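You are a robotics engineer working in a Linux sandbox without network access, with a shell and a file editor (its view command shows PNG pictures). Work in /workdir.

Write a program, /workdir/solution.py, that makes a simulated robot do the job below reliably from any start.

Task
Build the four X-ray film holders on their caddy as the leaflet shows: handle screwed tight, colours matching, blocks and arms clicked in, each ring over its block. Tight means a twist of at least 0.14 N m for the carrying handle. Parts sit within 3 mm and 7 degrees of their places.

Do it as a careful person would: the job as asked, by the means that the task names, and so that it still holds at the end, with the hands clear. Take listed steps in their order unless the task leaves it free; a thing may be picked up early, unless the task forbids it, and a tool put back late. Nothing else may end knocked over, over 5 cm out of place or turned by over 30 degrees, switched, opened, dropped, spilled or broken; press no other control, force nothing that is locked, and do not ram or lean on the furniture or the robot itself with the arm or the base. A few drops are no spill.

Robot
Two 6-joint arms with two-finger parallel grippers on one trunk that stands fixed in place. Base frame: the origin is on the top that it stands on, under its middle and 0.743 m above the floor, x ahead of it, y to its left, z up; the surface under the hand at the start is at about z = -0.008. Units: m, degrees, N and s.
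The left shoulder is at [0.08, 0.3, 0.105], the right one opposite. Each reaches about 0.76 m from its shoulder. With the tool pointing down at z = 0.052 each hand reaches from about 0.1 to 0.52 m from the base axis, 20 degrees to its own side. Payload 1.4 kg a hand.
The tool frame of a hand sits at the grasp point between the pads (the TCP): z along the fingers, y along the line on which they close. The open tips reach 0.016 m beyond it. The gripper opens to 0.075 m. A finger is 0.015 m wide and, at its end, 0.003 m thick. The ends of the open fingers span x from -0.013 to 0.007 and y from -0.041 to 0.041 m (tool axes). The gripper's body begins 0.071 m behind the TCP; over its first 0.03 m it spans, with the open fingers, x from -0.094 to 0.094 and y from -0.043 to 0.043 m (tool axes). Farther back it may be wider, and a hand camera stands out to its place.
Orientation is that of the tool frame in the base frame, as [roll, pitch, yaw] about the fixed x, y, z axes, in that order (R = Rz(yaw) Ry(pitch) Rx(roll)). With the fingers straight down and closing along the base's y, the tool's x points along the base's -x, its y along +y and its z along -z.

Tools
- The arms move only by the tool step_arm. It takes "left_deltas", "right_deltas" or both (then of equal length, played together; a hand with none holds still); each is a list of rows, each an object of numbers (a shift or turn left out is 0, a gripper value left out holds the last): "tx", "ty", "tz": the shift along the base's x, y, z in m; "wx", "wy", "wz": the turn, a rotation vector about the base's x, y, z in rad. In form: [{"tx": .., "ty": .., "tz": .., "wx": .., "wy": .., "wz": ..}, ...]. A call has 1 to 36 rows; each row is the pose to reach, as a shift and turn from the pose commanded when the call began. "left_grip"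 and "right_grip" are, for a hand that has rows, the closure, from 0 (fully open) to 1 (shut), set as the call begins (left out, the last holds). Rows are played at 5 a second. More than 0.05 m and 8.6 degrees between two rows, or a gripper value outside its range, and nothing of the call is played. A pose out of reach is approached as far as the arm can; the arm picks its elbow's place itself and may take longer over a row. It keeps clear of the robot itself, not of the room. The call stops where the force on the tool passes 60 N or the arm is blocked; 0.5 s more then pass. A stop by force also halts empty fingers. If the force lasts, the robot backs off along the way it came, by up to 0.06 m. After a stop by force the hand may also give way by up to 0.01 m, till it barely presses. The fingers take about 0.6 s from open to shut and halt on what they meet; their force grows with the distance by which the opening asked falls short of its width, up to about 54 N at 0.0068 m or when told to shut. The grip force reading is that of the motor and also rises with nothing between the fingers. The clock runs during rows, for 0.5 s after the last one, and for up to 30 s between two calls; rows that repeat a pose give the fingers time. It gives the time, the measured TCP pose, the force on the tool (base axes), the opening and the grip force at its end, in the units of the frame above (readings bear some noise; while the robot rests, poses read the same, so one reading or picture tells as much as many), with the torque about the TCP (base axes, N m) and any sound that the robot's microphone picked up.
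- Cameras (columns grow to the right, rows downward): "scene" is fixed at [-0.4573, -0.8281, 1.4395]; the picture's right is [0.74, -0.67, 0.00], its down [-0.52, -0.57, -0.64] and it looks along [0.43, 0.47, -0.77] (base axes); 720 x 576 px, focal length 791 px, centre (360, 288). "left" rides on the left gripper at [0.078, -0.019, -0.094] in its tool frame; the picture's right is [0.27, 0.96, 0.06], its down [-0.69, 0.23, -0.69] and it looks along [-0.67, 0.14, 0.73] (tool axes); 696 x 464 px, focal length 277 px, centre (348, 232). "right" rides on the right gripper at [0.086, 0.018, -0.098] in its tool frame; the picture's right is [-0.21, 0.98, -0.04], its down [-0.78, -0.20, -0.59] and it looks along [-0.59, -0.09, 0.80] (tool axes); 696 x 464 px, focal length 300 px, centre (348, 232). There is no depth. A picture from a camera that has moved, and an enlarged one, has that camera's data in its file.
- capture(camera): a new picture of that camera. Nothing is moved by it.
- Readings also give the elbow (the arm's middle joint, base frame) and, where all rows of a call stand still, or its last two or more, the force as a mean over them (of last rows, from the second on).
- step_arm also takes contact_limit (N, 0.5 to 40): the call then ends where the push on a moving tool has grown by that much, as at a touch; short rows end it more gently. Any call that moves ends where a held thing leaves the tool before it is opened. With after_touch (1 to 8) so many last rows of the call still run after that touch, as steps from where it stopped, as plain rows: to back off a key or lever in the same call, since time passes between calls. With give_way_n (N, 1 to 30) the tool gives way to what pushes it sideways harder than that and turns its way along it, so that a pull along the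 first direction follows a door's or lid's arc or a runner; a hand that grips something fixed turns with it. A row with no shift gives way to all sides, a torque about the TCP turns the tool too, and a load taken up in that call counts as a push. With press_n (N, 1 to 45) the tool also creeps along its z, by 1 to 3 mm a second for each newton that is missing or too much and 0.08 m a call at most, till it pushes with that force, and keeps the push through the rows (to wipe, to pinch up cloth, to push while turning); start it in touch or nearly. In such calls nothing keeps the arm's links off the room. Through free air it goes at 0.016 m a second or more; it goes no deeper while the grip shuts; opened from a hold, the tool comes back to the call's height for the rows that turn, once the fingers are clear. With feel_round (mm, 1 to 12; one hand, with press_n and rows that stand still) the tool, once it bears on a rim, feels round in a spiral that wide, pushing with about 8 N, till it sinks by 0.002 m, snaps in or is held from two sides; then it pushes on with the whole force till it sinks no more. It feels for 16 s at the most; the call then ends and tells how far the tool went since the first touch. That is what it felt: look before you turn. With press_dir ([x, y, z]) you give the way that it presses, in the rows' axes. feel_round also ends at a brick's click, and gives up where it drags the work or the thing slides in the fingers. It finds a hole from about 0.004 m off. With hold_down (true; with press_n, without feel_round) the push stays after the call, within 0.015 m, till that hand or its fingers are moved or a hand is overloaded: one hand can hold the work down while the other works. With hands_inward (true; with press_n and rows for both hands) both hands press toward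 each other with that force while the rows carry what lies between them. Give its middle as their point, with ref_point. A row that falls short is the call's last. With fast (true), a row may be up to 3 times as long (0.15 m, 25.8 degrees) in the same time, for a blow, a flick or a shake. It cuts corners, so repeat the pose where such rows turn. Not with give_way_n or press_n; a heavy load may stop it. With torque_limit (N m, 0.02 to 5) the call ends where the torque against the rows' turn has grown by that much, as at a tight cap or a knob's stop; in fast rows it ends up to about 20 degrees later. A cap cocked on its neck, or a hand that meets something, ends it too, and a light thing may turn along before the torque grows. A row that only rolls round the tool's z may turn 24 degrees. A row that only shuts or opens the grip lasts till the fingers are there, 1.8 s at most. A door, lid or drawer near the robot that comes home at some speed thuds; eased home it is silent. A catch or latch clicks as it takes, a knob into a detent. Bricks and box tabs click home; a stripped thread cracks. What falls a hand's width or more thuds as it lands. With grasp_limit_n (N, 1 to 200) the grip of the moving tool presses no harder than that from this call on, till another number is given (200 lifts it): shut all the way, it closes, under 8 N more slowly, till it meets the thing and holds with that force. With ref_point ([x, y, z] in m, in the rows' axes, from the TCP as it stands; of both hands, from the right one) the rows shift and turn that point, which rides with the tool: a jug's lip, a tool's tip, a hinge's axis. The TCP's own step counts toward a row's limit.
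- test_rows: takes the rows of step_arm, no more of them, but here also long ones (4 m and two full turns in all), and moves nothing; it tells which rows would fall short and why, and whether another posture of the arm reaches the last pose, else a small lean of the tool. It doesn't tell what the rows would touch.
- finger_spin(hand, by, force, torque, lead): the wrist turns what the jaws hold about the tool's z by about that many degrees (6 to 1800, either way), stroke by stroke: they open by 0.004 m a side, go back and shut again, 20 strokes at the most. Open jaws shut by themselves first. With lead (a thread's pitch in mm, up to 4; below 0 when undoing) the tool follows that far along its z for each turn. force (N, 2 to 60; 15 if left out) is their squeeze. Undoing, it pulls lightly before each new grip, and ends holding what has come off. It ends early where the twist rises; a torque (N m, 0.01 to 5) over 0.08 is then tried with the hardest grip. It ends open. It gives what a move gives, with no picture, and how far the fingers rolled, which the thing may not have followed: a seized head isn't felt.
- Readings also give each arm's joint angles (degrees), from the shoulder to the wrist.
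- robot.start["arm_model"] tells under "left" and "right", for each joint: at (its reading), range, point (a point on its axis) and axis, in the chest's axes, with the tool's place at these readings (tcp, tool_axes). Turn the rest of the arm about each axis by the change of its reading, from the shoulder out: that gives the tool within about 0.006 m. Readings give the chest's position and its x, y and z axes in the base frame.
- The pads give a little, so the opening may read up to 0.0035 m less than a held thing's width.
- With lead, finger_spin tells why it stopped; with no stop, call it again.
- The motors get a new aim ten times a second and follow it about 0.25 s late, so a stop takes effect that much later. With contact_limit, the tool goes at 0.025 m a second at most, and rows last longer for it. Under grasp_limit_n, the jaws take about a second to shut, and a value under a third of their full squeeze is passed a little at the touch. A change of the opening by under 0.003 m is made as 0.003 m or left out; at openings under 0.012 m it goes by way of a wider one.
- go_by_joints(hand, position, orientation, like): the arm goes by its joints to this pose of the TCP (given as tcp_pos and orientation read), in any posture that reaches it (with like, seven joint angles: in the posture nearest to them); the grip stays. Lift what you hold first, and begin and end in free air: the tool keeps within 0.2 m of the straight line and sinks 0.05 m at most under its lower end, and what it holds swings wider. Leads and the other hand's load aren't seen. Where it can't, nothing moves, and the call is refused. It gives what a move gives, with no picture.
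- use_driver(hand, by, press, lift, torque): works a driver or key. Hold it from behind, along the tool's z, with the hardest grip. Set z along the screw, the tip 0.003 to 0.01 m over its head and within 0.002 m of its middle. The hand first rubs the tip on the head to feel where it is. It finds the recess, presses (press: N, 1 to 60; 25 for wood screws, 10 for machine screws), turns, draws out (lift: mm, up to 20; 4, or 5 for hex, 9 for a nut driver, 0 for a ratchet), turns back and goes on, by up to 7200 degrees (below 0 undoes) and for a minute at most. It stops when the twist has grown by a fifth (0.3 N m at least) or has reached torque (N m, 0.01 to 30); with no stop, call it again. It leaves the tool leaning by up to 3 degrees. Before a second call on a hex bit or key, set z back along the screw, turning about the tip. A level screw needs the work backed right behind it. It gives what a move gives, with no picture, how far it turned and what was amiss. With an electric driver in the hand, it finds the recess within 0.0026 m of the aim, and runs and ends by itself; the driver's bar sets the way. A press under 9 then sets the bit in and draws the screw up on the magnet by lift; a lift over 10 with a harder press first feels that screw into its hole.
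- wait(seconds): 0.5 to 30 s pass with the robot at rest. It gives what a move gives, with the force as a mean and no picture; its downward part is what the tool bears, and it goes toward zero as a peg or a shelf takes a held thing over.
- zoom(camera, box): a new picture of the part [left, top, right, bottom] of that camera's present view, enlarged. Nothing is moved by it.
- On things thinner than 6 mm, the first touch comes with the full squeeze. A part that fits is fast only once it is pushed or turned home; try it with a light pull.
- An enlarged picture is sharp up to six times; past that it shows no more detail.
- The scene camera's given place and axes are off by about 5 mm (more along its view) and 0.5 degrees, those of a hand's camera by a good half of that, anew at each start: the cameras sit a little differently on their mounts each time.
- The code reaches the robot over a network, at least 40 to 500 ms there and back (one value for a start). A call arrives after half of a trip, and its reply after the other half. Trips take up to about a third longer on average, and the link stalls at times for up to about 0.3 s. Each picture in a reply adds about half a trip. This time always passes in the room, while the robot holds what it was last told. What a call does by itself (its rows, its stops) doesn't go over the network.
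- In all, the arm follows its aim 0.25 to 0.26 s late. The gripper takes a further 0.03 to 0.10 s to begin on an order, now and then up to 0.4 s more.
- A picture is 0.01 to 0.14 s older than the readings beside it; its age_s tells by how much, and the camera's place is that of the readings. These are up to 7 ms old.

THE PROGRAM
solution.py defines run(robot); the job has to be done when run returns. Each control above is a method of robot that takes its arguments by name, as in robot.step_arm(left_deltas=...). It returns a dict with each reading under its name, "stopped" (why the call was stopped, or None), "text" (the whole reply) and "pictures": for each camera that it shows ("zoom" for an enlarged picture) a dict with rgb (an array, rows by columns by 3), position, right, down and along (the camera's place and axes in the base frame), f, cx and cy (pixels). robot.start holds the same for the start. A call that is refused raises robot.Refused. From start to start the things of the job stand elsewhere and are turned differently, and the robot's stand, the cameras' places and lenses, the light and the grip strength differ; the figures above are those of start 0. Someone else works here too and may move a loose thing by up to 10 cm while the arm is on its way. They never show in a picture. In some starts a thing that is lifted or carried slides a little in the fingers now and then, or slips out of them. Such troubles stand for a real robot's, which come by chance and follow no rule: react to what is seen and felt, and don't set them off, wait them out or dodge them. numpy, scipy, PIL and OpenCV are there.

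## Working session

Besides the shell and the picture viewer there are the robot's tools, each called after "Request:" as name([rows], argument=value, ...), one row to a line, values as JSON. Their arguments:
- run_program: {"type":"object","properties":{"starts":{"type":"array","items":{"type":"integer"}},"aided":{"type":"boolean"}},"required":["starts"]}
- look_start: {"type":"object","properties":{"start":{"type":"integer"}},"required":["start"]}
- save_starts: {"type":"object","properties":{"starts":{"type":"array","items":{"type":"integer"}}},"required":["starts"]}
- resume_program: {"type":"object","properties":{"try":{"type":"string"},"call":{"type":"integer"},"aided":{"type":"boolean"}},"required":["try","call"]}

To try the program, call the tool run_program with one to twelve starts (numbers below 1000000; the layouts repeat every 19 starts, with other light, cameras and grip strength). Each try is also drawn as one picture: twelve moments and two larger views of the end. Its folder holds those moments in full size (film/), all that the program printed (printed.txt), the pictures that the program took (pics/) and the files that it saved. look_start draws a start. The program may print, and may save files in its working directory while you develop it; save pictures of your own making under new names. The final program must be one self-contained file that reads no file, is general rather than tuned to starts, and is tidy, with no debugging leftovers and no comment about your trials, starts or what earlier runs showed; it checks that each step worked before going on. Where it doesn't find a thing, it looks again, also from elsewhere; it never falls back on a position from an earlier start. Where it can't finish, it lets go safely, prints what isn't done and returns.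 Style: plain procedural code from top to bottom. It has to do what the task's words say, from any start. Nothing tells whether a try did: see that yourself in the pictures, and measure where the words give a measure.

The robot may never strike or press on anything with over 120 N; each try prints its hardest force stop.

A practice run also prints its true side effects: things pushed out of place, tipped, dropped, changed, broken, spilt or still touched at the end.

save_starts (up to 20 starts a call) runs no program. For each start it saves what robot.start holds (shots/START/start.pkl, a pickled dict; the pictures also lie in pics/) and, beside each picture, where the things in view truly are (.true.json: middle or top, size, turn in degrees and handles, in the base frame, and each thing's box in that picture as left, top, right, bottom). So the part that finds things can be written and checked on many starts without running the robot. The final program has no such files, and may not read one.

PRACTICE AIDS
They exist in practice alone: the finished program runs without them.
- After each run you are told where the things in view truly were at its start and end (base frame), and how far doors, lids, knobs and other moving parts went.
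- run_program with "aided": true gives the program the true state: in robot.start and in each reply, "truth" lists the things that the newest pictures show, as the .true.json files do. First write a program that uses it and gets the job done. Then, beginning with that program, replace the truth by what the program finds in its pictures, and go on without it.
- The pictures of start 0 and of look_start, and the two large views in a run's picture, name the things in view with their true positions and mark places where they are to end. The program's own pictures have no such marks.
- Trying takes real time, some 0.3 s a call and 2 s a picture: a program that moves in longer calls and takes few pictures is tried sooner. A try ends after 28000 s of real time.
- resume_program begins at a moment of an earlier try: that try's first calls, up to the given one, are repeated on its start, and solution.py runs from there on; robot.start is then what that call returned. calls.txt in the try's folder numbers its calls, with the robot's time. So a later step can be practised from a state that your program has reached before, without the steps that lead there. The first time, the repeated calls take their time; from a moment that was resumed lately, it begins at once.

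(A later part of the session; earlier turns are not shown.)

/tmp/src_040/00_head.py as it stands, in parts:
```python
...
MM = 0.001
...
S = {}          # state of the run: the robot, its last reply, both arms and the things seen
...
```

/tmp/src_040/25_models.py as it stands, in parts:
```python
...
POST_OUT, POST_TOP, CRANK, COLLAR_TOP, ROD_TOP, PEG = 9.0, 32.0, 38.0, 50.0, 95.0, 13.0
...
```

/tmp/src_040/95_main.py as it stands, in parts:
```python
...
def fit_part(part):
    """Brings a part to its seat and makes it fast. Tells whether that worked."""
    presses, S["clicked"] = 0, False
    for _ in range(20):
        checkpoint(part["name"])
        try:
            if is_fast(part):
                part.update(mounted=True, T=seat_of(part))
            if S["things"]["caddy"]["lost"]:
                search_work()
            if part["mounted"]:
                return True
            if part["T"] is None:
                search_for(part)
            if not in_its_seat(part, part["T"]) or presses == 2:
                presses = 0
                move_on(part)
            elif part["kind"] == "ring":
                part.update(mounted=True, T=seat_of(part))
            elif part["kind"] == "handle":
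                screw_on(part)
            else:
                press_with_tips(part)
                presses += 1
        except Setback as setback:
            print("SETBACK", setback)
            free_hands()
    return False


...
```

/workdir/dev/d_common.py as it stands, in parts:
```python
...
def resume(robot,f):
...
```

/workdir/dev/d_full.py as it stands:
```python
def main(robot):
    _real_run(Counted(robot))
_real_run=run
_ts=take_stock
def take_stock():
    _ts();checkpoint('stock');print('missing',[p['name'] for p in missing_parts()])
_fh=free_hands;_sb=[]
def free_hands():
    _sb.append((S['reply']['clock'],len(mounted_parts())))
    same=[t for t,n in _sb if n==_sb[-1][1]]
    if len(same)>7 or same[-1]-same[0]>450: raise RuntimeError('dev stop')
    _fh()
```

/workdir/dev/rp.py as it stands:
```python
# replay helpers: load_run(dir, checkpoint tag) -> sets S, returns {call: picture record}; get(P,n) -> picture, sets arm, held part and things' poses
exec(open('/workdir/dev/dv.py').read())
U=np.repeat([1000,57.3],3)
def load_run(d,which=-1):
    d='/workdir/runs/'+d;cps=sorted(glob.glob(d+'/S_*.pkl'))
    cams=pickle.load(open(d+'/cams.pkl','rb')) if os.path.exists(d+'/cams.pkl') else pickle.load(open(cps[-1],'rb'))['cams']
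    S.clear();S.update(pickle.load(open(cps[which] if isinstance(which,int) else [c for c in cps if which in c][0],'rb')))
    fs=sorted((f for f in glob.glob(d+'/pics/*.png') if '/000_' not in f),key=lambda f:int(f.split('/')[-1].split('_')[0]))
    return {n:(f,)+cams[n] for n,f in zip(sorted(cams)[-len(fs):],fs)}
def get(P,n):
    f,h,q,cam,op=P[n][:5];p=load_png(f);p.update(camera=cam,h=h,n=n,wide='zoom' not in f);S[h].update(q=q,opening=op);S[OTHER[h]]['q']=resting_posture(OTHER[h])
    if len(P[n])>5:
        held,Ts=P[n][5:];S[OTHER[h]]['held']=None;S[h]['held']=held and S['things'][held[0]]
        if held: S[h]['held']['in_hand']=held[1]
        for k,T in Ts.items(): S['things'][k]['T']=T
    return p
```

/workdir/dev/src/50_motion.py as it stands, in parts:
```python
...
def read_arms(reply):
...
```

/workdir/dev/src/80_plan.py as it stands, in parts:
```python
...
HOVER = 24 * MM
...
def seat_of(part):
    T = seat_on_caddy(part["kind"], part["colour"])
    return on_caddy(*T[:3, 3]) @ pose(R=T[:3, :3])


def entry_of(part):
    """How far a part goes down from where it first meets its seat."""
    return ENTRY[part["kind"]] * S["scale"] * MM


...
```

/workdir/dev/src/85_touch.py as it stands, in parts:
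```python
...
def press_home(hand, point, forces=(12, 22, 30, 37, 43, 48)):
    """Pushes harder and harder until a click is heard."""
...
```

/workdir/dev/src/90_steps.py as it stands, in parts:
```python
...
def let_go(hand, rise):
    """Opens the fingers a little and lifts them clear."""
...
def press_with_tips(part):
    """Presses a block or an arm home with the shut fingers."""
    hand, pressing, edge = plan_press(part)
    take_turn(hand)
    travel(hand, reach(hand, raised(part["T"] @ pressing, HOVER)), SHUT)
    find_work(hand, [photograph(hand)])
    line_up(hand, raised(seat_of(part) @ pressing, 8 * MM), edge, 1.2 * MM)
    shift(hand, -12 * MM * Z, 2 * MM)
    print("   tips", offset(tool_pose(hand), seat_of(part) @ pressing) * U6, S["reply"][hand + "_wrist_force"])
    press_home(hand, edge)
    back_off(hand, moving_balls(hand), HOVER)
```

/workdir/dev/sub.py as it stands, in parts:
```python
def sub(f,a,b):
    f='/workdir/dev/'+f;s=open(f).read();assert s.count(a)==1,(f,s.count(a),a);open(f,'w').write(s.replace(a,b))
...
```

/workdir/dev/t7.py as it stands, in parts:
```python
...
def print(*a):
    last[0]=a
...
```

```bash
cd /workdir/dev && grep -H "out of reach" ../runs/*/texts.txt | sed 's/out of reach, approached as far as the arm can//' | cut -c1-200; cat > d_short.py <<'EOF'
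def main(robot):
    resume(robot,'041_start74/S_0175_red*');h='left'
    rec=pickle.load(open('/workdir/runs/041_start74/rec.pkl','rb'));c=pickle.load(open('/workdir/runs/041_start74/cams.pkl','rb'))
    S[h]['command']=[r for r in rec if r[0]==191][0][2];read_arms(robot.start);S['calls']=191
    S['things']['caddy']['T']=c[190][5]['caddy']
    p=S['things']['red block'];p.update(T=None,in_hand=c[190][4][1],width=.0121);S[h]['held']=p;S['clicked']=False
    press_home(h,3*MM*Z);let_go(h,entry_of(p)+HOVER);p['T']=seat_of(p)
    print('clicked',S['clicked'])
    if not S['clicked']: print(fit_part(p))
EOF
./mk d_short.py
```

```text
../runs/022_start1/texts.txt:left hand : row 2 (row 2: the arm would meet the robot's body; short by 0.003 m and 0.0 degrees)
../runs/022_start1/texts.txt:left hand : row 2 (row 2: the arm would meet the robot's body; short by 0.006 m and 0.0 degrees)
../runs/022_start1/texts.txt:left hand : row 2 (row 2: the arm would meet the robot's body; short by 0.006 m and 0.0 degrees)
../runs/022_start1/texts.txt:left hand : row 2 (row 2: joint 4 at its end (1 is at the shoulder); short by 0.011 m and 4.0 degrees)
../runs/022_start1/texts.txt:left hand : row 1 (row 1: joint 4 at its end (1 is at the shoulder); short by 0.007 m and 1.0 degrees)
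../runs/022_start1/texts.txt:left hand : row 3 (row 3: joint 4 at its end (1 is at the shoulder); short by 0.014 m and 6.0 degrees)
../runs/022_start1/texts.txt:left hand : row 4 (row 4: joint 4 at its end (1 is at the shoulder); short by 0.007 m and 4.0 degrees)
../runs/022_start1/texts.txt:left hand : row 4 (row 4: joint 4 at its end (1 is at the shoulder); short by 0.011 m and 8.0 degrees)
../runs/022_start1/texts.txt:left hand : row 2 (row 2: joint 4 at its end (1 is at the shoulder); short by 0.018 m and 4.0 degrees)
../runs/022_start1/texts.txt:left hand : row 1 (row 1: joint 4 at its end (1 is at the shoulder); short by 0.009 m and 1.0 degrees)
../runs/022_start1/texts.txt:left hand : row 2 (row 2: joint 4 at its end (1 is at the shoulder); short by 0.014 m and 4.0 degrees)
../runs/022_start1/texts.txt:left hand : row 7 (row 7: joint 4 at its end (1 is at the shoulder); short by 0.02 m and 7.0 degrees)
../runs/022_start1/texts.txt:left hand : row 6 (row 6: joint 4, 6 at its end (1 is at the shoulder); short by 0.005 m and 1.0 degrees)
../runs/022_start1/texts.txt:left hand : row 1 (row 1: joint 4, 6 at its end (1 is at the shoulder); short by 0.017 m and 6.0 degrees)
../runs/027_start0/texts.txt:right hand : row 23 (row 23: the arm would meet the robot's body; short by 0.015 m and 6.0 degrees)
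../runs/029_start14/texts.txt:left hand : row 2 (row 2: the arm would meet the robot's body; short by 0.005 m and 1.0 degrees)
../runs/029_start14/texts.txt:left hand : row 1 (row 1: the arm would meet the robot's body; short by 0.005 m and 1.0 degrees)
../runs/029_start14/texts.txt:left hand : row 1 (row 1: the arm would meet the robot's body; short by 0.004 m and 1.0 degrees)
../runs/029_start14/texts.txt:left hand : row 1 (row 1: the arm would meet the robot's body; short by 0.003 m and 1.0 degrees)
../runs/029_start14/texts.txt:left hand : row 4 (row 4: joint 6 at its end (1 is at the shoulder); short by 0.007 m and 1.0 degrees)
../runs/029_start14/texts.txt:left hand : row 1 (row 1: joint 6 at its end (1 is at the shoulder); short by 0.017 m and 2.0 degrees)
../runs/030_start22/texts.txt:left hand : row 2 (row 2: the arm would meet the robot's body; short by 0.004 m and 0.0 degrees)
../runs/030_start25/texts.txt:left hand : row 5 (row 5: the arm would meet the robot's body; short by 0.004 m and 0.0 degrees)
../runs/036_start24/texts.txt:left hand : row 3 (row 3: the arm would meet the robot's body; short by 0.004 m and 0.0 degrees)
../runs/041_start74/texts.txt:left hand : row 3 (row 3: the arm would meet the robot's body; short by 0.004 m and 1.0 degrees)
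../runs/041_start74/texts.txt:left hand : row 1 (row 1: the arm would meet the robot's body; short by 0.003 m and 1.0 degrees)
../runs/041_start74/texts.txt:left hand : row 2 (row 2: the arm would meet the robot's body; short by 0.006 m and 1.0 degrees)
```

Request:
resume_program(try="041_start74", call=191, aided=true)

```text
start 74: the program ran to its end; ended at 506 s after 61 calls; force stops 0; side effects: the hand isn't clear of xr block red; picture: runs/042_start74/film.png
truly, at the start (base frame, m): blue aiming ring middle [0.397, 0.539, 0.006], turned 28.0 degrees; yellow aiming ring middle [0.296, -0.178, 0.01], turned -131.0 degrees; red aiming ring middle [0.228, 0.534, 0.008], turned 115.0 degrees; green aiming ring middle [0.227, -0.234, 0.01], turned 80.0 degrees; carrying handle middle [0.381, 0.288, 0.065], turned 168.0 degrees; blue bite block middle [0.18, 0.307, 0.011], turned -67.0 degrees; blue aiming arm middle [0.47, 0.431, 0.008], turned -15.0 degrees; yellow bite block middle [0.473, -0.136, 0.018], turned -61.0 degrees; yellow aiming arm middle [0.48, -0.228, 0.008], turned 162.0 degrees; red bite block middle [0.246, 0.397, 0.019], turned 32.0 degrees; red aiming arm middle [0.318, 0.44, 0.011], turned 178.0 degrees; green aiming arm middle [0.398, -0.205, 0.011], turned -165.0 degrees; holder caddy middle [0.329, 0.164, 0.016], turned -90.0 degrees; film holder work board middle [0.329, 0.138, 0.007], turned -90.0 degrees; leaflet middle [0.59, 0.143, 0.129], turned -91.0 degrees; gum mask middle [0.422, 0.442, -0.231], turned -90.0 degrees
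truly, at the end (base frame, m): blue aiming ring middle [0.397, 0.539, 0.006], turned 29.0 degrees; yellow aiming ring middle [0.296, -0.178, 0.01], turned -131.0 degrees; red aiming ring middle [0.228, 0.534, 0.007], turned 115.0 degrees; carrying handle middle [0.329, 0.164, 0.078], turned -98.0 degrees; blue bite block middle [0.18, 0.307, 0.011], turned -67.0 degrees; blue aiming arm middle [0.47, 0.431, 0.008], turned -15.0 degrees; yellow aiming arm middle [0.48, -0.228, 0.008], turned 162.0 degrees; red bite block middle [0.285, 0.215, 0.032], turned -90.0 degrees; red aiming arm middle [0.318, 0.44, 0.011], turned 178.0 degrees; green bite block middle [0.286, 0.112, 0.032], turned -90.0 degrees; green aiming arm middle [0.398, -0.205, 0.011], turned -165.0 degrees; holder caddy middle [0.329, 0.164, 0.016], turned -90.0 degrees; film holder work board middle [0.329, 0.138, 0.007], turned -90.0 degrees; leaflet middle [0.59, 0.143, 0.129], turned -91.0 degrees; jaw work board middle [0.334, 0.138, -0.226], turned -90.0 degrees; gum mask middle [0.422, 0.442, -0.231], turned -90.0 degrees
```

```bash
cd /workdir/dev && ./lg 042_start74 190 260; git -C /workdir status 2>/dev/null | head -1; ls ../runs/042_start74
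```

```text
192 push 12 [-1.44 0.5 -1.18 -0.07 0.41 0.11] [1.0, -1.1, 11.1]
193 push 22 [-5.53 0.48 -5.17 0.15 1.65 -0.02] [2.1, 0.6, 18.3]
194 push 30 [-7.91 1.13 -7.64 0.22 2.22 0.1 ] [1.3, 0.9, 25.7]
195 !! row 3 (row 3: the arm would meet the robot's body; short by 0.004 m and 1.0 degrees)
196 sync left
200 clicked False
202 work [-0.98 0.6 0.35 0.03 -0.05 -0.01] 0.93
203 line [-0.01 -0.1 -0.2 ] [-0.26 0.34 0.48 -0.35 0.32 -0.39] [ 1.12 -0.91 -3.4 4.3 -1.7 1.72]
204 tips [ 0.78 -0.51 3.39 0.13 -0.51 -0.28] [-0.5, 1.9, 8.4]
205 push 12 [-0.64 2.73 -1.09 0.65 0.01 0.13] [-1.2, -0.2, 11.3]
206 push 22 [-1.45 3.4 -2. 0.77 0.15 0.2 ] [1.5, -0.9, 20.9]
207 push 30 [-3.57 4. -5.88 1.01 0.85 0.14] [1.2, -0.1, 26.3]
208 push 37 [-4.03 3.09 -6.5 1. 0.84 -0.03] [-1.4, -0.1, 34.1]
209 push 43 [-3.96 3.87 -6.88 1.02 0.92 0.15] [-0.2, -0.1, 41.0]
210 push 48 [-4.21 3.78 -6.99 1.03 0.92 0.11] [-0.2, 0.3, 46.0]
214 work [ 0.13 0.79 0.2 0.02 -0.05 0.07] 0.94
215 line [ 0.22 -0.12 -0.01] [-0.53 0.28 0.54 -0.33 0.66 -0.7 ] [ 1.12 -0.91 -3.4 4.3 -1.7 1.72]
216 tips [-0.26 -0.05 3.56 -0.24 -0.3 -0.17] [1.2, 1.1, 10.4]
217 push 12 [-0.74 1.98 -0.89 0.53 0.07 0.05] [-0.9, -0.1, 10.0]
218 push 22 [-1.25 2.34 -2.18 0.67 0.25 0.06] [1.1, 0.4, 21.0]
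219 push 30 [-3.63 3.58 -5.7 0.94 0.97 0.11] [0.7, -1.4, 26.3]
220 push 37 [-4.02 2.82 -6.38 0.95 0.97 -0.02] [0.2, 0.2, 34.7]
221 push 43 [-4.15 2.89 -6.79 0.96 1. 0.02] [-0.5, -0.8, 41.3]
222 push 48 [-4.14 2.8 -7.01 0.96 1.02 0.01] [-0.6, 0.0, 46.3]
224 plan left w20 lean -15>-15 SEAT [0.2 0.6|0.0 0.4]
226 fit ['red block'] 0.22 0.00 [286.12 216.52 15.55] up [-0.02 -0.04 1. ]
226 fit ['red block'] 0.22 0.13 [284.34 219.41 12.47] up [0.06 0.03 1. ]
226 pocket 36 1.0 0.0
226 seen [-0.94 1.32 -0.65 0.06 -0.06 0.05] open 28.1 27.6
227 line [-1.19 -0.08 0. ] [-0.32 0.76 0.22 -0.32 0.36 -0.5 ] [ 1.1 -1.48 -3.05 4.53 -1.7 1.7 ]
228 down [-0.5 -0.49 4.7 0.16 -0.27 0.07]
229 down [-0.65 -0.59 -0.13 0.15 -0.26 0.05]
230 shut [-0.86 -0.48 -0.52 0.14 -0.09 0.05] open 17.8 18.6
235 hand [ 1.37 0.07 -0.89 -0.71 -0.05 -1.28] 1.00 6
235 work [ 0.35 -0.22 -0.02 -0.02 -0.02 0.1 ] 0.96
236 line [-0.28 0.55 -1.02] [-0.45 0.24 0.43 -0.33 0.35 -0.32] [ 1.1 -1.63 -2.97 4.6 -1.7 1.7 ]
237 line [-1.22 -0.82 -0.52] [-0.14 0.51 0.18 -0.25 0.26 -0.22] [ 1.1 -1.63 -2.97 4.6 -1.7 1.7 ]
238 line [-0.03 0.69 0.77] [-0.58 0.31 0.5 -0.54 0.48 -0.82] [ 1.1 -1.63 -2.97 4.6 -1.7 1.7 ]
240 work [-0.53 -0.88 0.18 -0.01 -0.06 -0.09] 0.94
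240 miss [0.41 1.5 9.07] [-0.17 0. -0.14]
241 line [ 0.25 -0.47 0.77] [-0.42 0.38 0.49 -0.47 0.57 -0.65] [ 1.1 -1.63 -2.97 4.6 -1.7 1.7 ]
243 work [-0.22 0.1 0.38 0.02 -0.11 0.04] 0.93
243 miss [ 0.5 -0.54 9.05] [-0.2 -0.06 -0.17]
244 in [ 0.3 -0.2 0.93 -0.12 0.04 -0.18] [0.0, 1.3, 5.8]
245 push 12 [-0.62 1.63 -1.09 0.42 0.25 0.3 ] [-0.3, -0.4, 11.3]
246 push 22 [-1.36 1.72 -2.01 0.67 0.57 0.41] [0.7, 0.6, 19.4]
247 push 30 [-4.26 1.95 -6.2 0.79 1.47 0.44] [1.2, 0.1, 25.2]
248 !! {'heard': 'snap'}
248 push 37 [-4.17 3.04 -7.72 1.01 1.62 0.78] [1.3, -0.4, 32.8]
252 True
S_0200_red_block.pkl
S_0212_red_block.pkl
S_0224_red_block.pkl
S_0252_red_block.pkl
calls.txt
cams.pkl
film
film.png
log.txt
ov
pics
printed.txt
rec.pkl
solution.py
texts.txt
```

```bash
cd /workdir/dev && sed -n 245,275p src/80_plan.py; cat src/25_models.py; python3 - <<'EOF'
import glob,re
for f in sorted(glob.glob('/workdir/runs/0[2-4]*/log.txt')):
    L=open(f).read().splitlines();cur=''
    for i,l in enumerate(L):
        if 'begin' in l: cur=l.split('begin')[1]
        if ' tips ' in l and 'block' in cur:
            j=i+1;out=[]
            while j<len(L) and ('push' in L[j] or '!!' in L[j]): out.append('snap' if 'snap' in L[j] else L[j].split()[4]);j+=1
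            print(f.split('/')[3],cur,l[14:],out)
EOF
```

```text
    costs = np.full((len(HANDS), count), np.inf)
    for h, hand in enumerate(HANDS):
        q, room = postures(hand, steps)
        i = np.flatnonzero(room.min(0) > 3 * DEG)
        tool, obstacles = tool_balls(hand, 0), in_the_way(hand, [part["name"]], resting_posture(OTHER[hand]))
        gap = np.min([clearance(hand, step[i], tool, obstacles) for step in q], 0)
        own_gap = np.min([gaps_to([(part["body"], part["T"])], place(step[i], tool[:, :3]), tool[:, 3]) for step in steps[:2]], 0)
        costs[h, i] = squeeze_cost(gap, -MM, 2 * MM) + squeeze_cost(own_gap, 2 * MM, 6 * MM) + own_gap / (20 * MM)
    costs += (2 * outward - handy + np.maximum(-free / MM - 2, 0))[k] + heights / (3 * MM)
    if np.isinf(costs).all():
        raise Setback("the %s can't be reached where it lies" % part["name"])
    h, i = np.unravel_index(costs.argmin(), costs.shape)
    return HANDS[h], T[i], ways[k[i]]


def plan_press(part):
    """The hand, the tool's pose in the part's frame and the fingers' edge for pressing on its top with shut fingers."""
    top = np.array((POST_OUT, 0, POST_TOP) if part["kind"] == "block" else (0, 0, 16)) * S["scale"] * MM
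    headings, leans = np.array(list(itertools.product(range(0, 360, 10), (-24, -16, -8, 8, 16, 24, 32)))).T * DEG
    edges = np.where(leans[:, None] > 0, FINGER[0, 2] - 1, FINGER[0, 1] + 1) * X * MM + FINGER[0, 0] * Z * MM
    poses = pose(top) @ turn(Z, headings) @ turn(Y, np.pi - leans) @ pose(-edges)
    shut = dict(part, grasps=(raised(poses, 5 * MM), np.full(len(poses), -2 * SPARE), np.abs(leans), None))
    costs = hold_costs(shut, part["T"][None], HOVER)[0]
    if np.isinf(costs).all():
        raise Setback("the %s can't be pressed" % part["name"])
    costs += push_costs(part["T"] @ poses, np.isfinite(costs))
    costs += [[0.5 * (effort(S[hand]["q"], resting_posture(hand)) < 0.4)] for hand in HANDS]
    h, k = np.unravel_index(costs.argmin(), costs.shape)
    return HANDS[h], poses[k], edges[k]


# ---------------------------------------------------------------- the kit and the robot, in mm

BLOCK_FOOT = {"green": (42, 34), "red": (36, 46), "yellow": (32, 42), "blue": (40, 26)}
CORNER = {"green": (-1, -1), "red": (-1, 1), "yellow": (1, -1), "blue": (1, 1)}
POCKET_AT = np.array([47.0, 55.0])
POST_OUT, POST_TOP, CRANK, COLLAR_TOP, ROD_TOP, PEG = 9.0, 32.0, 38.0, 50.0, 95.0, 13.0
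CADDY_THICK, BOARD_THICK, STAND_HIGH, STUD_HIGH = 15.0, 8.0, 15.0, 11.0
BOARD_AT = (0.0, -28.0)
STANDS_AT = ((30.3, 212.3), (100.3, 212.3), (45.3, -281.5), (110.3, -281.5))
PIN_AT = (60.5, 151.5)
# Sections of a finger: z, back and front x, inner and outer y counted from the jaw's face.
FINGER = np.array([(12.8, -4.3, 7.2, -0.7, 1.9), (-12.9, -26.8, 7.1, -0.2, 6.5), (-37.1, -45.4, 7.2, 1.5, 16.5),
                   (-49.1, -62, 7.2, 1.6, 21.5)])


def block_solids(colour):
    x, y = np.array(BLOCK_FOOT[colour]) / 2
    return [(colour, box((-x, x), (-y, y), (0, 4))),
            (colour, box((POST_OUT - 6.5, POST_OUT + 6.5), (-10, 10), (1, POST_TOP - 0.4), 0.4))]


def square(x, half, zs, radius=0.0):
    return box((x - half, x + half), (-half, half), zs, radius)


def arm_solids(colour):
    return [(colour, box((-7, 7), (-8, 8), (0, 16), 1.8)),
            (colour, square(CRANK, 5.5, (COLLAR_TOP - 5, COLLAR_TOP), 1.2)),
            ("steel", box((6, CRANK), (-2.5, 2.5), (0, 5))),
            ("steel", np.r_[square(CRANK, 2.5, (0, ROD_TOP - 4)), square(CRANK, 1.15, (ROD_TOP,))]),
            ("steel", np.r_[square(0, 2.5, (1, 2.5 - PEG)), square(0, 1.2, (-PEG,))])]


def ring_solids(colour):
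    middle, angles = -POST_OUT - CRANK, np.linspace(0, 2 * np.pi, 33)
    wall = [[(middle + r * np.cos(a), r * np.sin(a), z) for r in (28, 34) for a in pair for z in (0, 5)]
            for pair in zip(angles, angles[1:])]
    return [(colour, points) for points in [square(0, 6.9, (0, 13.7)), box((middle + 32, -6), (-6, 6), (0, 5))] + wall]


def handle_solids():
    return [("steel", lathe([(11, 0), (11, 3.5), (7.5, 9.4)], 96)), ("steel", lathe([(5.2, 8), (5.2, 116)])),
            ("dark", lathe([(12, 115.5), (14, 117.5), (14, 130), (12, 132)]))]


def caddy_solids():
    arc = np.linspace(0, np.pi / 2, 4)
    plate = [(sx * (70 + r * np.cos(a)), sy * (85 + r * np.sin(a)), z) for sx, sy in CORNER.values() for a in arc
             for r, z in ((18.5, 0), (20, -1.5), (20, -11), (18.5, -12.5))]
    solids = [("white", plate), ("steel", lathe([(3, 0), (3, STUD_HIGH - 1), (2.5, STUD_HIGH)], 12))]
    rim = [(0, 0), (2.8, 0), (2.8, 4.8), (1.4, 4.8), (0, 1.1)]
    for colour, corner in CORNER.items():
        y, x = np.array(BLOCK_FOOT[colour]) / 2 + 0.6
        middle = np.r_[POCKET_AT * corner, 0]
        for side in (1, -1):
            solids.append((colour, middle + [(end * (x + 2.8), side * (y + u), z) for u, z in rim for end in (1, -1)]))
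            solids.append((colour, middle + [(side * (x + u), end * y, z) for u, z in rim for end in (1, -1)]))
    return solids


def stand_solids():
    return [("white", box((-14, 52), (-12, 12), (-STAND_HIGH, 0))), ("steel", square(0, 2.9, (-0.01, 0.01)))]


def finger_solids(opening):
    sections = [[box((back, front), (side * (opening / 2 + inner), side * (opening / 2 + outer)), (z,))
                 for z, back, front, inner, outer in FINGER] for side in (1, -1)]
    return ([("dark", np.r_[a, b]) for finger in sections for a, b in zip(finger, finger[1:])]
            + [("unseen", box((-95, 9), (side * opening / 2, side * (opening / 2 + 29)), (-70, -47))) for side in (1, -1)]
            + [("unseen", box((-93, 12), (-48, 48), (-90, -59)))])


def bulk(*boxes):
    """A body that only matters as something in the way."""
    return shape([("unseen", box(*b)) for b in boxes], 1.0, 1.0)


LINK_BULK = {1: bulk(((-40, 40), (-45, 45), (-40, 304))), 2: bulk(((-40, 280), (-38, 38), (20, 100))),
             3: bulk(((-35, 110), (-40, 40), (-35, 95))),
             6: bulk(((-95, 12), (-66, 66), (-90, 12)), ((-76, -12), (-32, 32), (-195, -90)),
                     ((-12, 104), (-35, 35), (-128, -78)))}


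def beads(first, last, count):
    """A row of balls: x, y, z, radius."""
    return np.linspace(first, last, count) * MM


LINK_BALLS = {1: beads((0, 0, 170, 40), (0, 0, 264, 50), 3), 2: beads((20, 0, 55, 42), (245, 0, 60, 42), 7),
              3: np.r_[beads((74, 0, 0, 36), (74, 0, 62, 38), 3), beads((30, 0, 45, 40), (30, 0, 45, 40), 1)]}


def hand_balls(hand, opening):
    """Balls that fill the gripper and its camera, in the tool's frame."""
    rows = []
    for z, count in ((10, 3), (5, 3), (0, 4), (-6, 4), (-13, 4), (-21, 4), (-31, 4), (-42, 4)):
        back, front, inner, outer = (np.interp(-z, -FINGER[:, 0], column) for column in FINGER[:, 1:].T)
        y, r = opening / MM / 2 + (inner + outer) / 2, (outer - inner) / 2
        rows += [beads((back + r, side * y, z, r), (front - 0.8 * r, side * y, z, r), count) for side in (1, -1)]
    for side in (1, -1):
        y = side * (opening / MM / 2 + 13)
        rows += [beads((-82, y, -59, 12), (-3, y, -57, 12), 6), beads((-77, side * 29, -73, 16), (-8, side * 29, -73, 16), 4)]
    lens = S[hand]["mount"][:3, 3] / MM - 9 * S[hand]["mount"][:3, 2]
    rows += [beads((-77, 0, -74, 16), (-8, 0, -74, 16), 4), beads((-44, 0, -100, 32), (-44, 0, -166, 34), 3),
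             beads((-5, 0, -120, 14), (*lens[:2] - [8, 0], -118, 12), 6), beads((*lens, 18), (*lens, 18), 1)]
    return np.concatenate(rows)


def body_balls(body):
    """Balls along the edges of a body's solids."""
    rows = []
    for low, high in zip(body["low"], body["high"]):
        r = min((high - low).min() / 2, 5 * MM)
        counts = np.where(high - low < 12 * MM, 1, np.ceil((high - low - 2 * r) / (9 * MM)) + 1).astype(int)
        grid = [np.linspace(a + r, b - r, n) if n > 1 else [(a + b) / 2] for a, b, n in zip(low, high, counts)]
        r = max([r] + list((high - low)[counts == 1] / 2))
        rows += [(*p, r) for p in itertools.product(*grid)]
    return np.array(rows)


037_start200  yellow block    tips [ 0.28  0.37  4.78  0.68 -0.06 -0.06] [3.3, 2.3, 5.7] ['12', '22', '30', '37', '43', '48']
037_start200  yellow block    tips [-0.08  0.48  4.91  0.61 -0.26  0.04] [3.7, 2.5, 6.5] ['12', '22', '30', '37', '43', '48']
```

View /workdir/runs/042_start74/film.png

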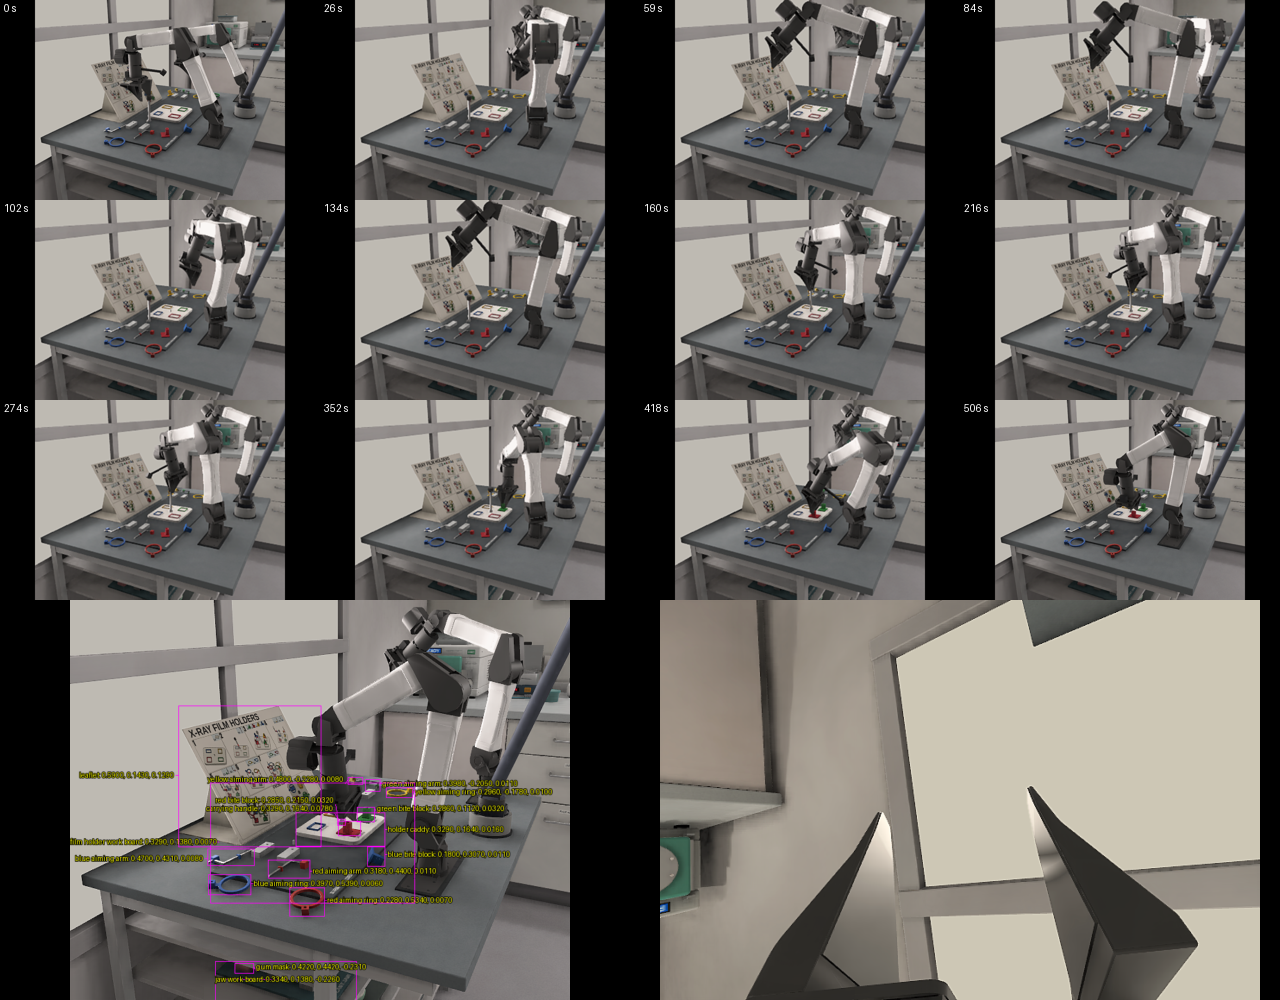

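```bash
cd /workdir/dev && python3 - <<'EOF'
from sub import *
sub('src/80_plan.py','''    """The hand, the tool's pose in the part's frame and the fingers' edge for pressing on its top with shut fingers."""
    top = np.array((POST_OUT, 0, POST_TOP) if part["kind"] == "block" else (0, 0, 16)) * S["scale"] * MM
''','''    """The hand, the tool's pose in an aiming arm's frame and the fingers' edge for pressing on its hub with shut fingers."""
    top = part["body"]["high"][0] * Z
''')
sub('src/90_steps.py','Presses a block or an arm home with the shut fingers.','Presses an aiming arm home with the shut fingers.')
sub('src/95_main.py','''part["T"]) or presses == 2:''','''part["T"]) or part["kind"] == "block" or presses == 2:''')
EOF
sed -n 100,222p src/80_plan.py; grep -n '"high"' src/20_shape.py
```

```text
        q, room = postures(hand, pose(np.multiply.outer([0, 0.4, 1], rise)) @ T)
        cost = costs[g] + squeeze_cost(room.min(0), 3 * DEG, 12 * DEG) + 0.4 * (1 + T[:, 2, 2]) + 3 * T[:, 2, 1] ** 2
        reached = np.flatnonzero(np.isfinite(cost))[:1500]
        for width in np.unique(widths[g[reached]]):
            k = reached[widths[g[reached]] == width]
            total[i[k], h, g[k]] = cost[k] + crowding(hand, q[:, k], width + 2 * SPARE, part, poses[i[k]])
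    return total


def blindness(part):
    """For each hand and grasp, the cost of how badly the camera sees the held part, its nose and the work under it."""
    kind, in_hand, costs = part["kind"], inv(part["grasps"][0]), []
    under = {"handle": -50, "block": 35, "arm": 50, "ring": 70}[kind] * MM
    points = place(in_hand, nose_of(part) - np.outer([0, under], Z))
    fingers = [(shape(finger_solids(11), 1.0, 1.0), pose(), 0.0)]
    for hand in HANDS:
        view, eye = dict(S[hand]["lens"], camera=S[hand]["mount"]), S[hand]["mount"][:3, 3]
        pixels = project(view, points)[0]
        nose, work = np.minimum(pixels, view["size"] - pixels).min(-1).T
        cost = np.minimum(2 * squeeze_cost(nose, 0, 50) + 4 * squeeze_cost(work, 30, 110), 5)
        if kind in ("arm", "handle"):
            cost += hidden(eye, points[:, 0], fingers)
        else:
            slant = norm(np.cross(unit(place(in_hand, part["body"]["middle"]) - eye), in_hand[:, :3, 2]))
            cost += np.interp(slant, [0.15, 0.38], [2.5, 0])
        costs.append(cost)
    return np.array(costs) + part["grasps"][3]


def push_costs(poses, wanted):
    """For each hand and tool pose, the cost of how near to the robot's own body a hard push would have to be aimed."""
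    costs = np.zeros(wanted.shape)
    robot = standing(set(S["things"]) - {"mast", "left foot", "right foot"})
    for h in np.flatnonzero(wanted.any(1)):
        q = inverse(HANDS[h], poses[wanted[h]])
        gaps = clearance(HANDS[h], q + strain(HANDS[h], q, 45, 8 * MM * Z), tool_balls(HANDS[h], 0), robot)
        costs[h, wanted[h]] = 1 - gaps / FAR
    return costs


def mounting_costs(part):
    seat = seat_of(part)
    costs = hold_costs(part, seat[None], entry_of(part) + HOVER)[0] + blindness(part)
    if part["kind"] == "block":
        costs += 2 * (1 + part["grasps"][0][:, 2, 2]) + push_costs(seat @ part["grasps"][0], np.isfinite(costs))
    if part["kind"] == "handle":
        turned = hold_costs(part, seat @ turn(Z, -np.arange(15, 181, 15) * DEG), entry_of(part), np.isfinite(costs))
        costs += 8 / (1 + np.isfinite(turned).cumprod(0).sum(0))
    return costs


def on_floor(part, spots, turns):
    T = pose(spots - place(turns, part["body"]["middle"])) @ turns
    return raised(T, floor_under(spots) - place(T, part["body"]["points"])[..., 2].min(1))


def stops_for(part, count):
    """Free places to put a part down on its way: poses of release and of rest, costs, and the names of the stands."""
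    board, body = S["things"]["board"]["T"], part["body"]
    spots = DICE.uniform([0.09, -0.4, 0], [0.48, 0.4, 0], (count, 3)) + board[1, 3] * Y
    spots[::3] = DICE.uniform([0.09, -0.15, 0], [0.25, 0.15, 0], spots[::3].shape)
    share = (part["sways"] + 10 * DEG) ** 2
    ways = DICE.choice(len(share), count, p=share / share.sum())
    lying, wobbly = part["lying"][ways], part["sways"][ways] < 17 * DEG
    tips = DICE.choice(TIPPED_AT_RELEASE[part["kind"]], count) * ~wobbly
    tips *= (tips * DEG < part["sways"][ways] - 5 * DEG) | (part["kind"] == "arm")
    quarters, spins = turn(Z, DICE.integers(4, size=count) * 90 * DEG), turn(Z, DICE.uniform(0, 2 * np.pi, count))
    release = on_floor(part, spots, spins @ turn(X, tips * DEG) @ quarters @ lying)
    rest = on_floor(part, spots, spins @ quarters @ lying)
    rim = spots[:, None] + 1.35 * (place(rest, body["points"]) - spots[:, None])
    level = np.ptp(floor_under(rim.reshape(-1, 3)).reshape(count, -1), axis=1) == 0
    level &= floor_under(spots) <= board[2, 3]
    balls = body_balls(body)
    free = gaps_to(standing([part["name"], "table", "board"]), place(rest, balls[:, :3]), balls[:, 3]) > (10 + tips / 4) * MM
    costs = tips / 30 + wobbly * 12 * DEG / part["sways"][ways]
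    stops = [(release[k], rest[k], costs[k], "") for k in np.flatnonzero(level & free)]
    for name in [name for name in S["things"] if name.startswith("stand") and part["kind"] == "arm"]:
        upright = S["things"][name]["T"] @ turn(Z, np.arange(4) * 90 * DEG)
        gaps = gaps_to(standing([part["name"], name, "table", "board"]), place(upright, balls[:, :3]), balls[:, 3])
        stops += 20 * [(T, T @ turn(Y, LEAN_IN_STAND), 0.5, name) for T in upright[gaps > 5 * MM]]
    return [np.array(column) for column in zip(*stops)]


def plan_move(part):
    """The first move on a part's best way to its seat: hand, grasp, width and stop (None for the seat). None if there is no way."""
    onward = mounting_costs(part)
    if part["kind"] == "handle":
        alike = part["T"] @ turn(Z, np.arange(0, 360, 15) * DEG)
        part["T"] = alike[(hold_costs(part, alike, HOVER, onward < onward.min() + 1.5) + onward).min((1, 2)).argmin()]
    first = hold_costs(part, part["T"][None], HOVER + entry_of(part) * (part["kind"] == "arm"))[0]
    for hand, grasp in part["failures"]:
        first[HANDS.index(hand)] += 0.2 + np.exp(-(norm(offset(part["grasps"][0], grasp)[:, 3:]) / (20 * DEG)) ** 2)
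    if np.isinf(onward).all():
        raise Setback("the %s can't be held at its seat" % part["name"])
    if np.isinf(first).all():
        return None
    targets = np.full(onward.shape, None)
    for stage in range(1, 6):
        if (first + onward).min() < first.min() + onward.min() + stage * (REGRASP_COST + 0.6):
            break
        release, rest, costs, stands = stops_for(part, 2000)
        lifts = HOVER + entry_of(part) * (stands != "")
        costs = costs + REGRASP_COST + (hold_costs(part, rest, lifts, np.isfinite(onward)) + onward).min((1, 2))
        useful = np.flatnonzero(np.isfinite(costs))
        for wanted in (np.isfinite(first), True) if len(useful) else ():
            puts = hold_costs(part, release[useful], lifts[useful], wanted) + costs[useful, None, None]
            puts[stands[useful] != ""] += blindness(part)
            for h, g in np.argwhere(puts.min(0) < onward):
                k = useful[puts[:, h, g].argmin()]
                onward[h, g], targets[h, g] = puts[:, h, g].min(), dict(release=release[k], rest=rest[k], stand=stands[k])
            if (first + onward).min() < first.min() + onward.min() + (stage + 1) * (REGRASP_COST + 0.6):
                break
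    if np.isinf(first + onward).all():
        return None
    h, g = np.unravel_index((first + onward).argmin(), onward.shape)
    S["dev"] = (first[h, g], onward[h, g], first.min(), onward.min(), stage)
    return HANDS[h], part["grasps"][0][g], part["grasps"][1][g], targets[h, g]


def plan_release(hand, part):
    """The poses of release and of rest at the handiest free place for a part as it is held now."""
    steady = dict(part, grasps=(inv(part["in_hand"])[None], np.array([part["width"] + 2 * MM]), np.zeros(1), None))
    anyhow = dict(steady, lying=pose(R=held_pose(hand)[None, :3, :3]), sways=np.array([DEG]))
```

```bash
cd /workdir/dev && python3 - <<'EOF'
exec(open('rp.py').read())
P=load_run('037_start204')
p=S['things']['red arm'];print(p['body']['high'][0]/S['scale']*1000)
EOF
./mk d_full.py; cat chk sb | head -60
```

```text
[ 7.  8. 16.]
#!/bin/sh
# short outcome of runs: snaps, mounted, clock
for d in /workdir/runs/$1*; do echo "$(basename $d) snaps $(grep -c "heard.*snap" $d/log.txt) plans $(grep -c ' plan ' $d/log.txt) setbacks $(grep -c SETBACK $d/log.txt) last: $(grep -E '^ *[0-9]+ +[0-9]+ +[0-9]+ +begin .*$' $d/log.txt | tail -n1 | tr -s ' ')"; done
#!/bin/sh
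# setbacks of runs
for d in /workdir/runs/$1*; do echo "# $(basename $d) $(tail -n1 $d/log.txt | cut -c1-14)"; grep -E 'SETBACK|!!|tight|loose|missing \[.+\]|Error|Not done|^ *[0-9]+ +[0-9]+ +[0-9]+ (the|no|there) ' $d/log.txt | grep -v -E "torque grew|\{'heard': 'snap'|\{'stops so" | sed -E 's/^ *[0-9]+ +[0-9]+ +//; s/SETBACK /S:/; s/the //g' | tr -s ' ' | cut -c1-90 | awk '{c=$1;$1="";if($0==p){printf ",%s",c}else{printf "\n%s @%s",$0,c};p=$0}END{print ""}' | tail -n +2; done
```

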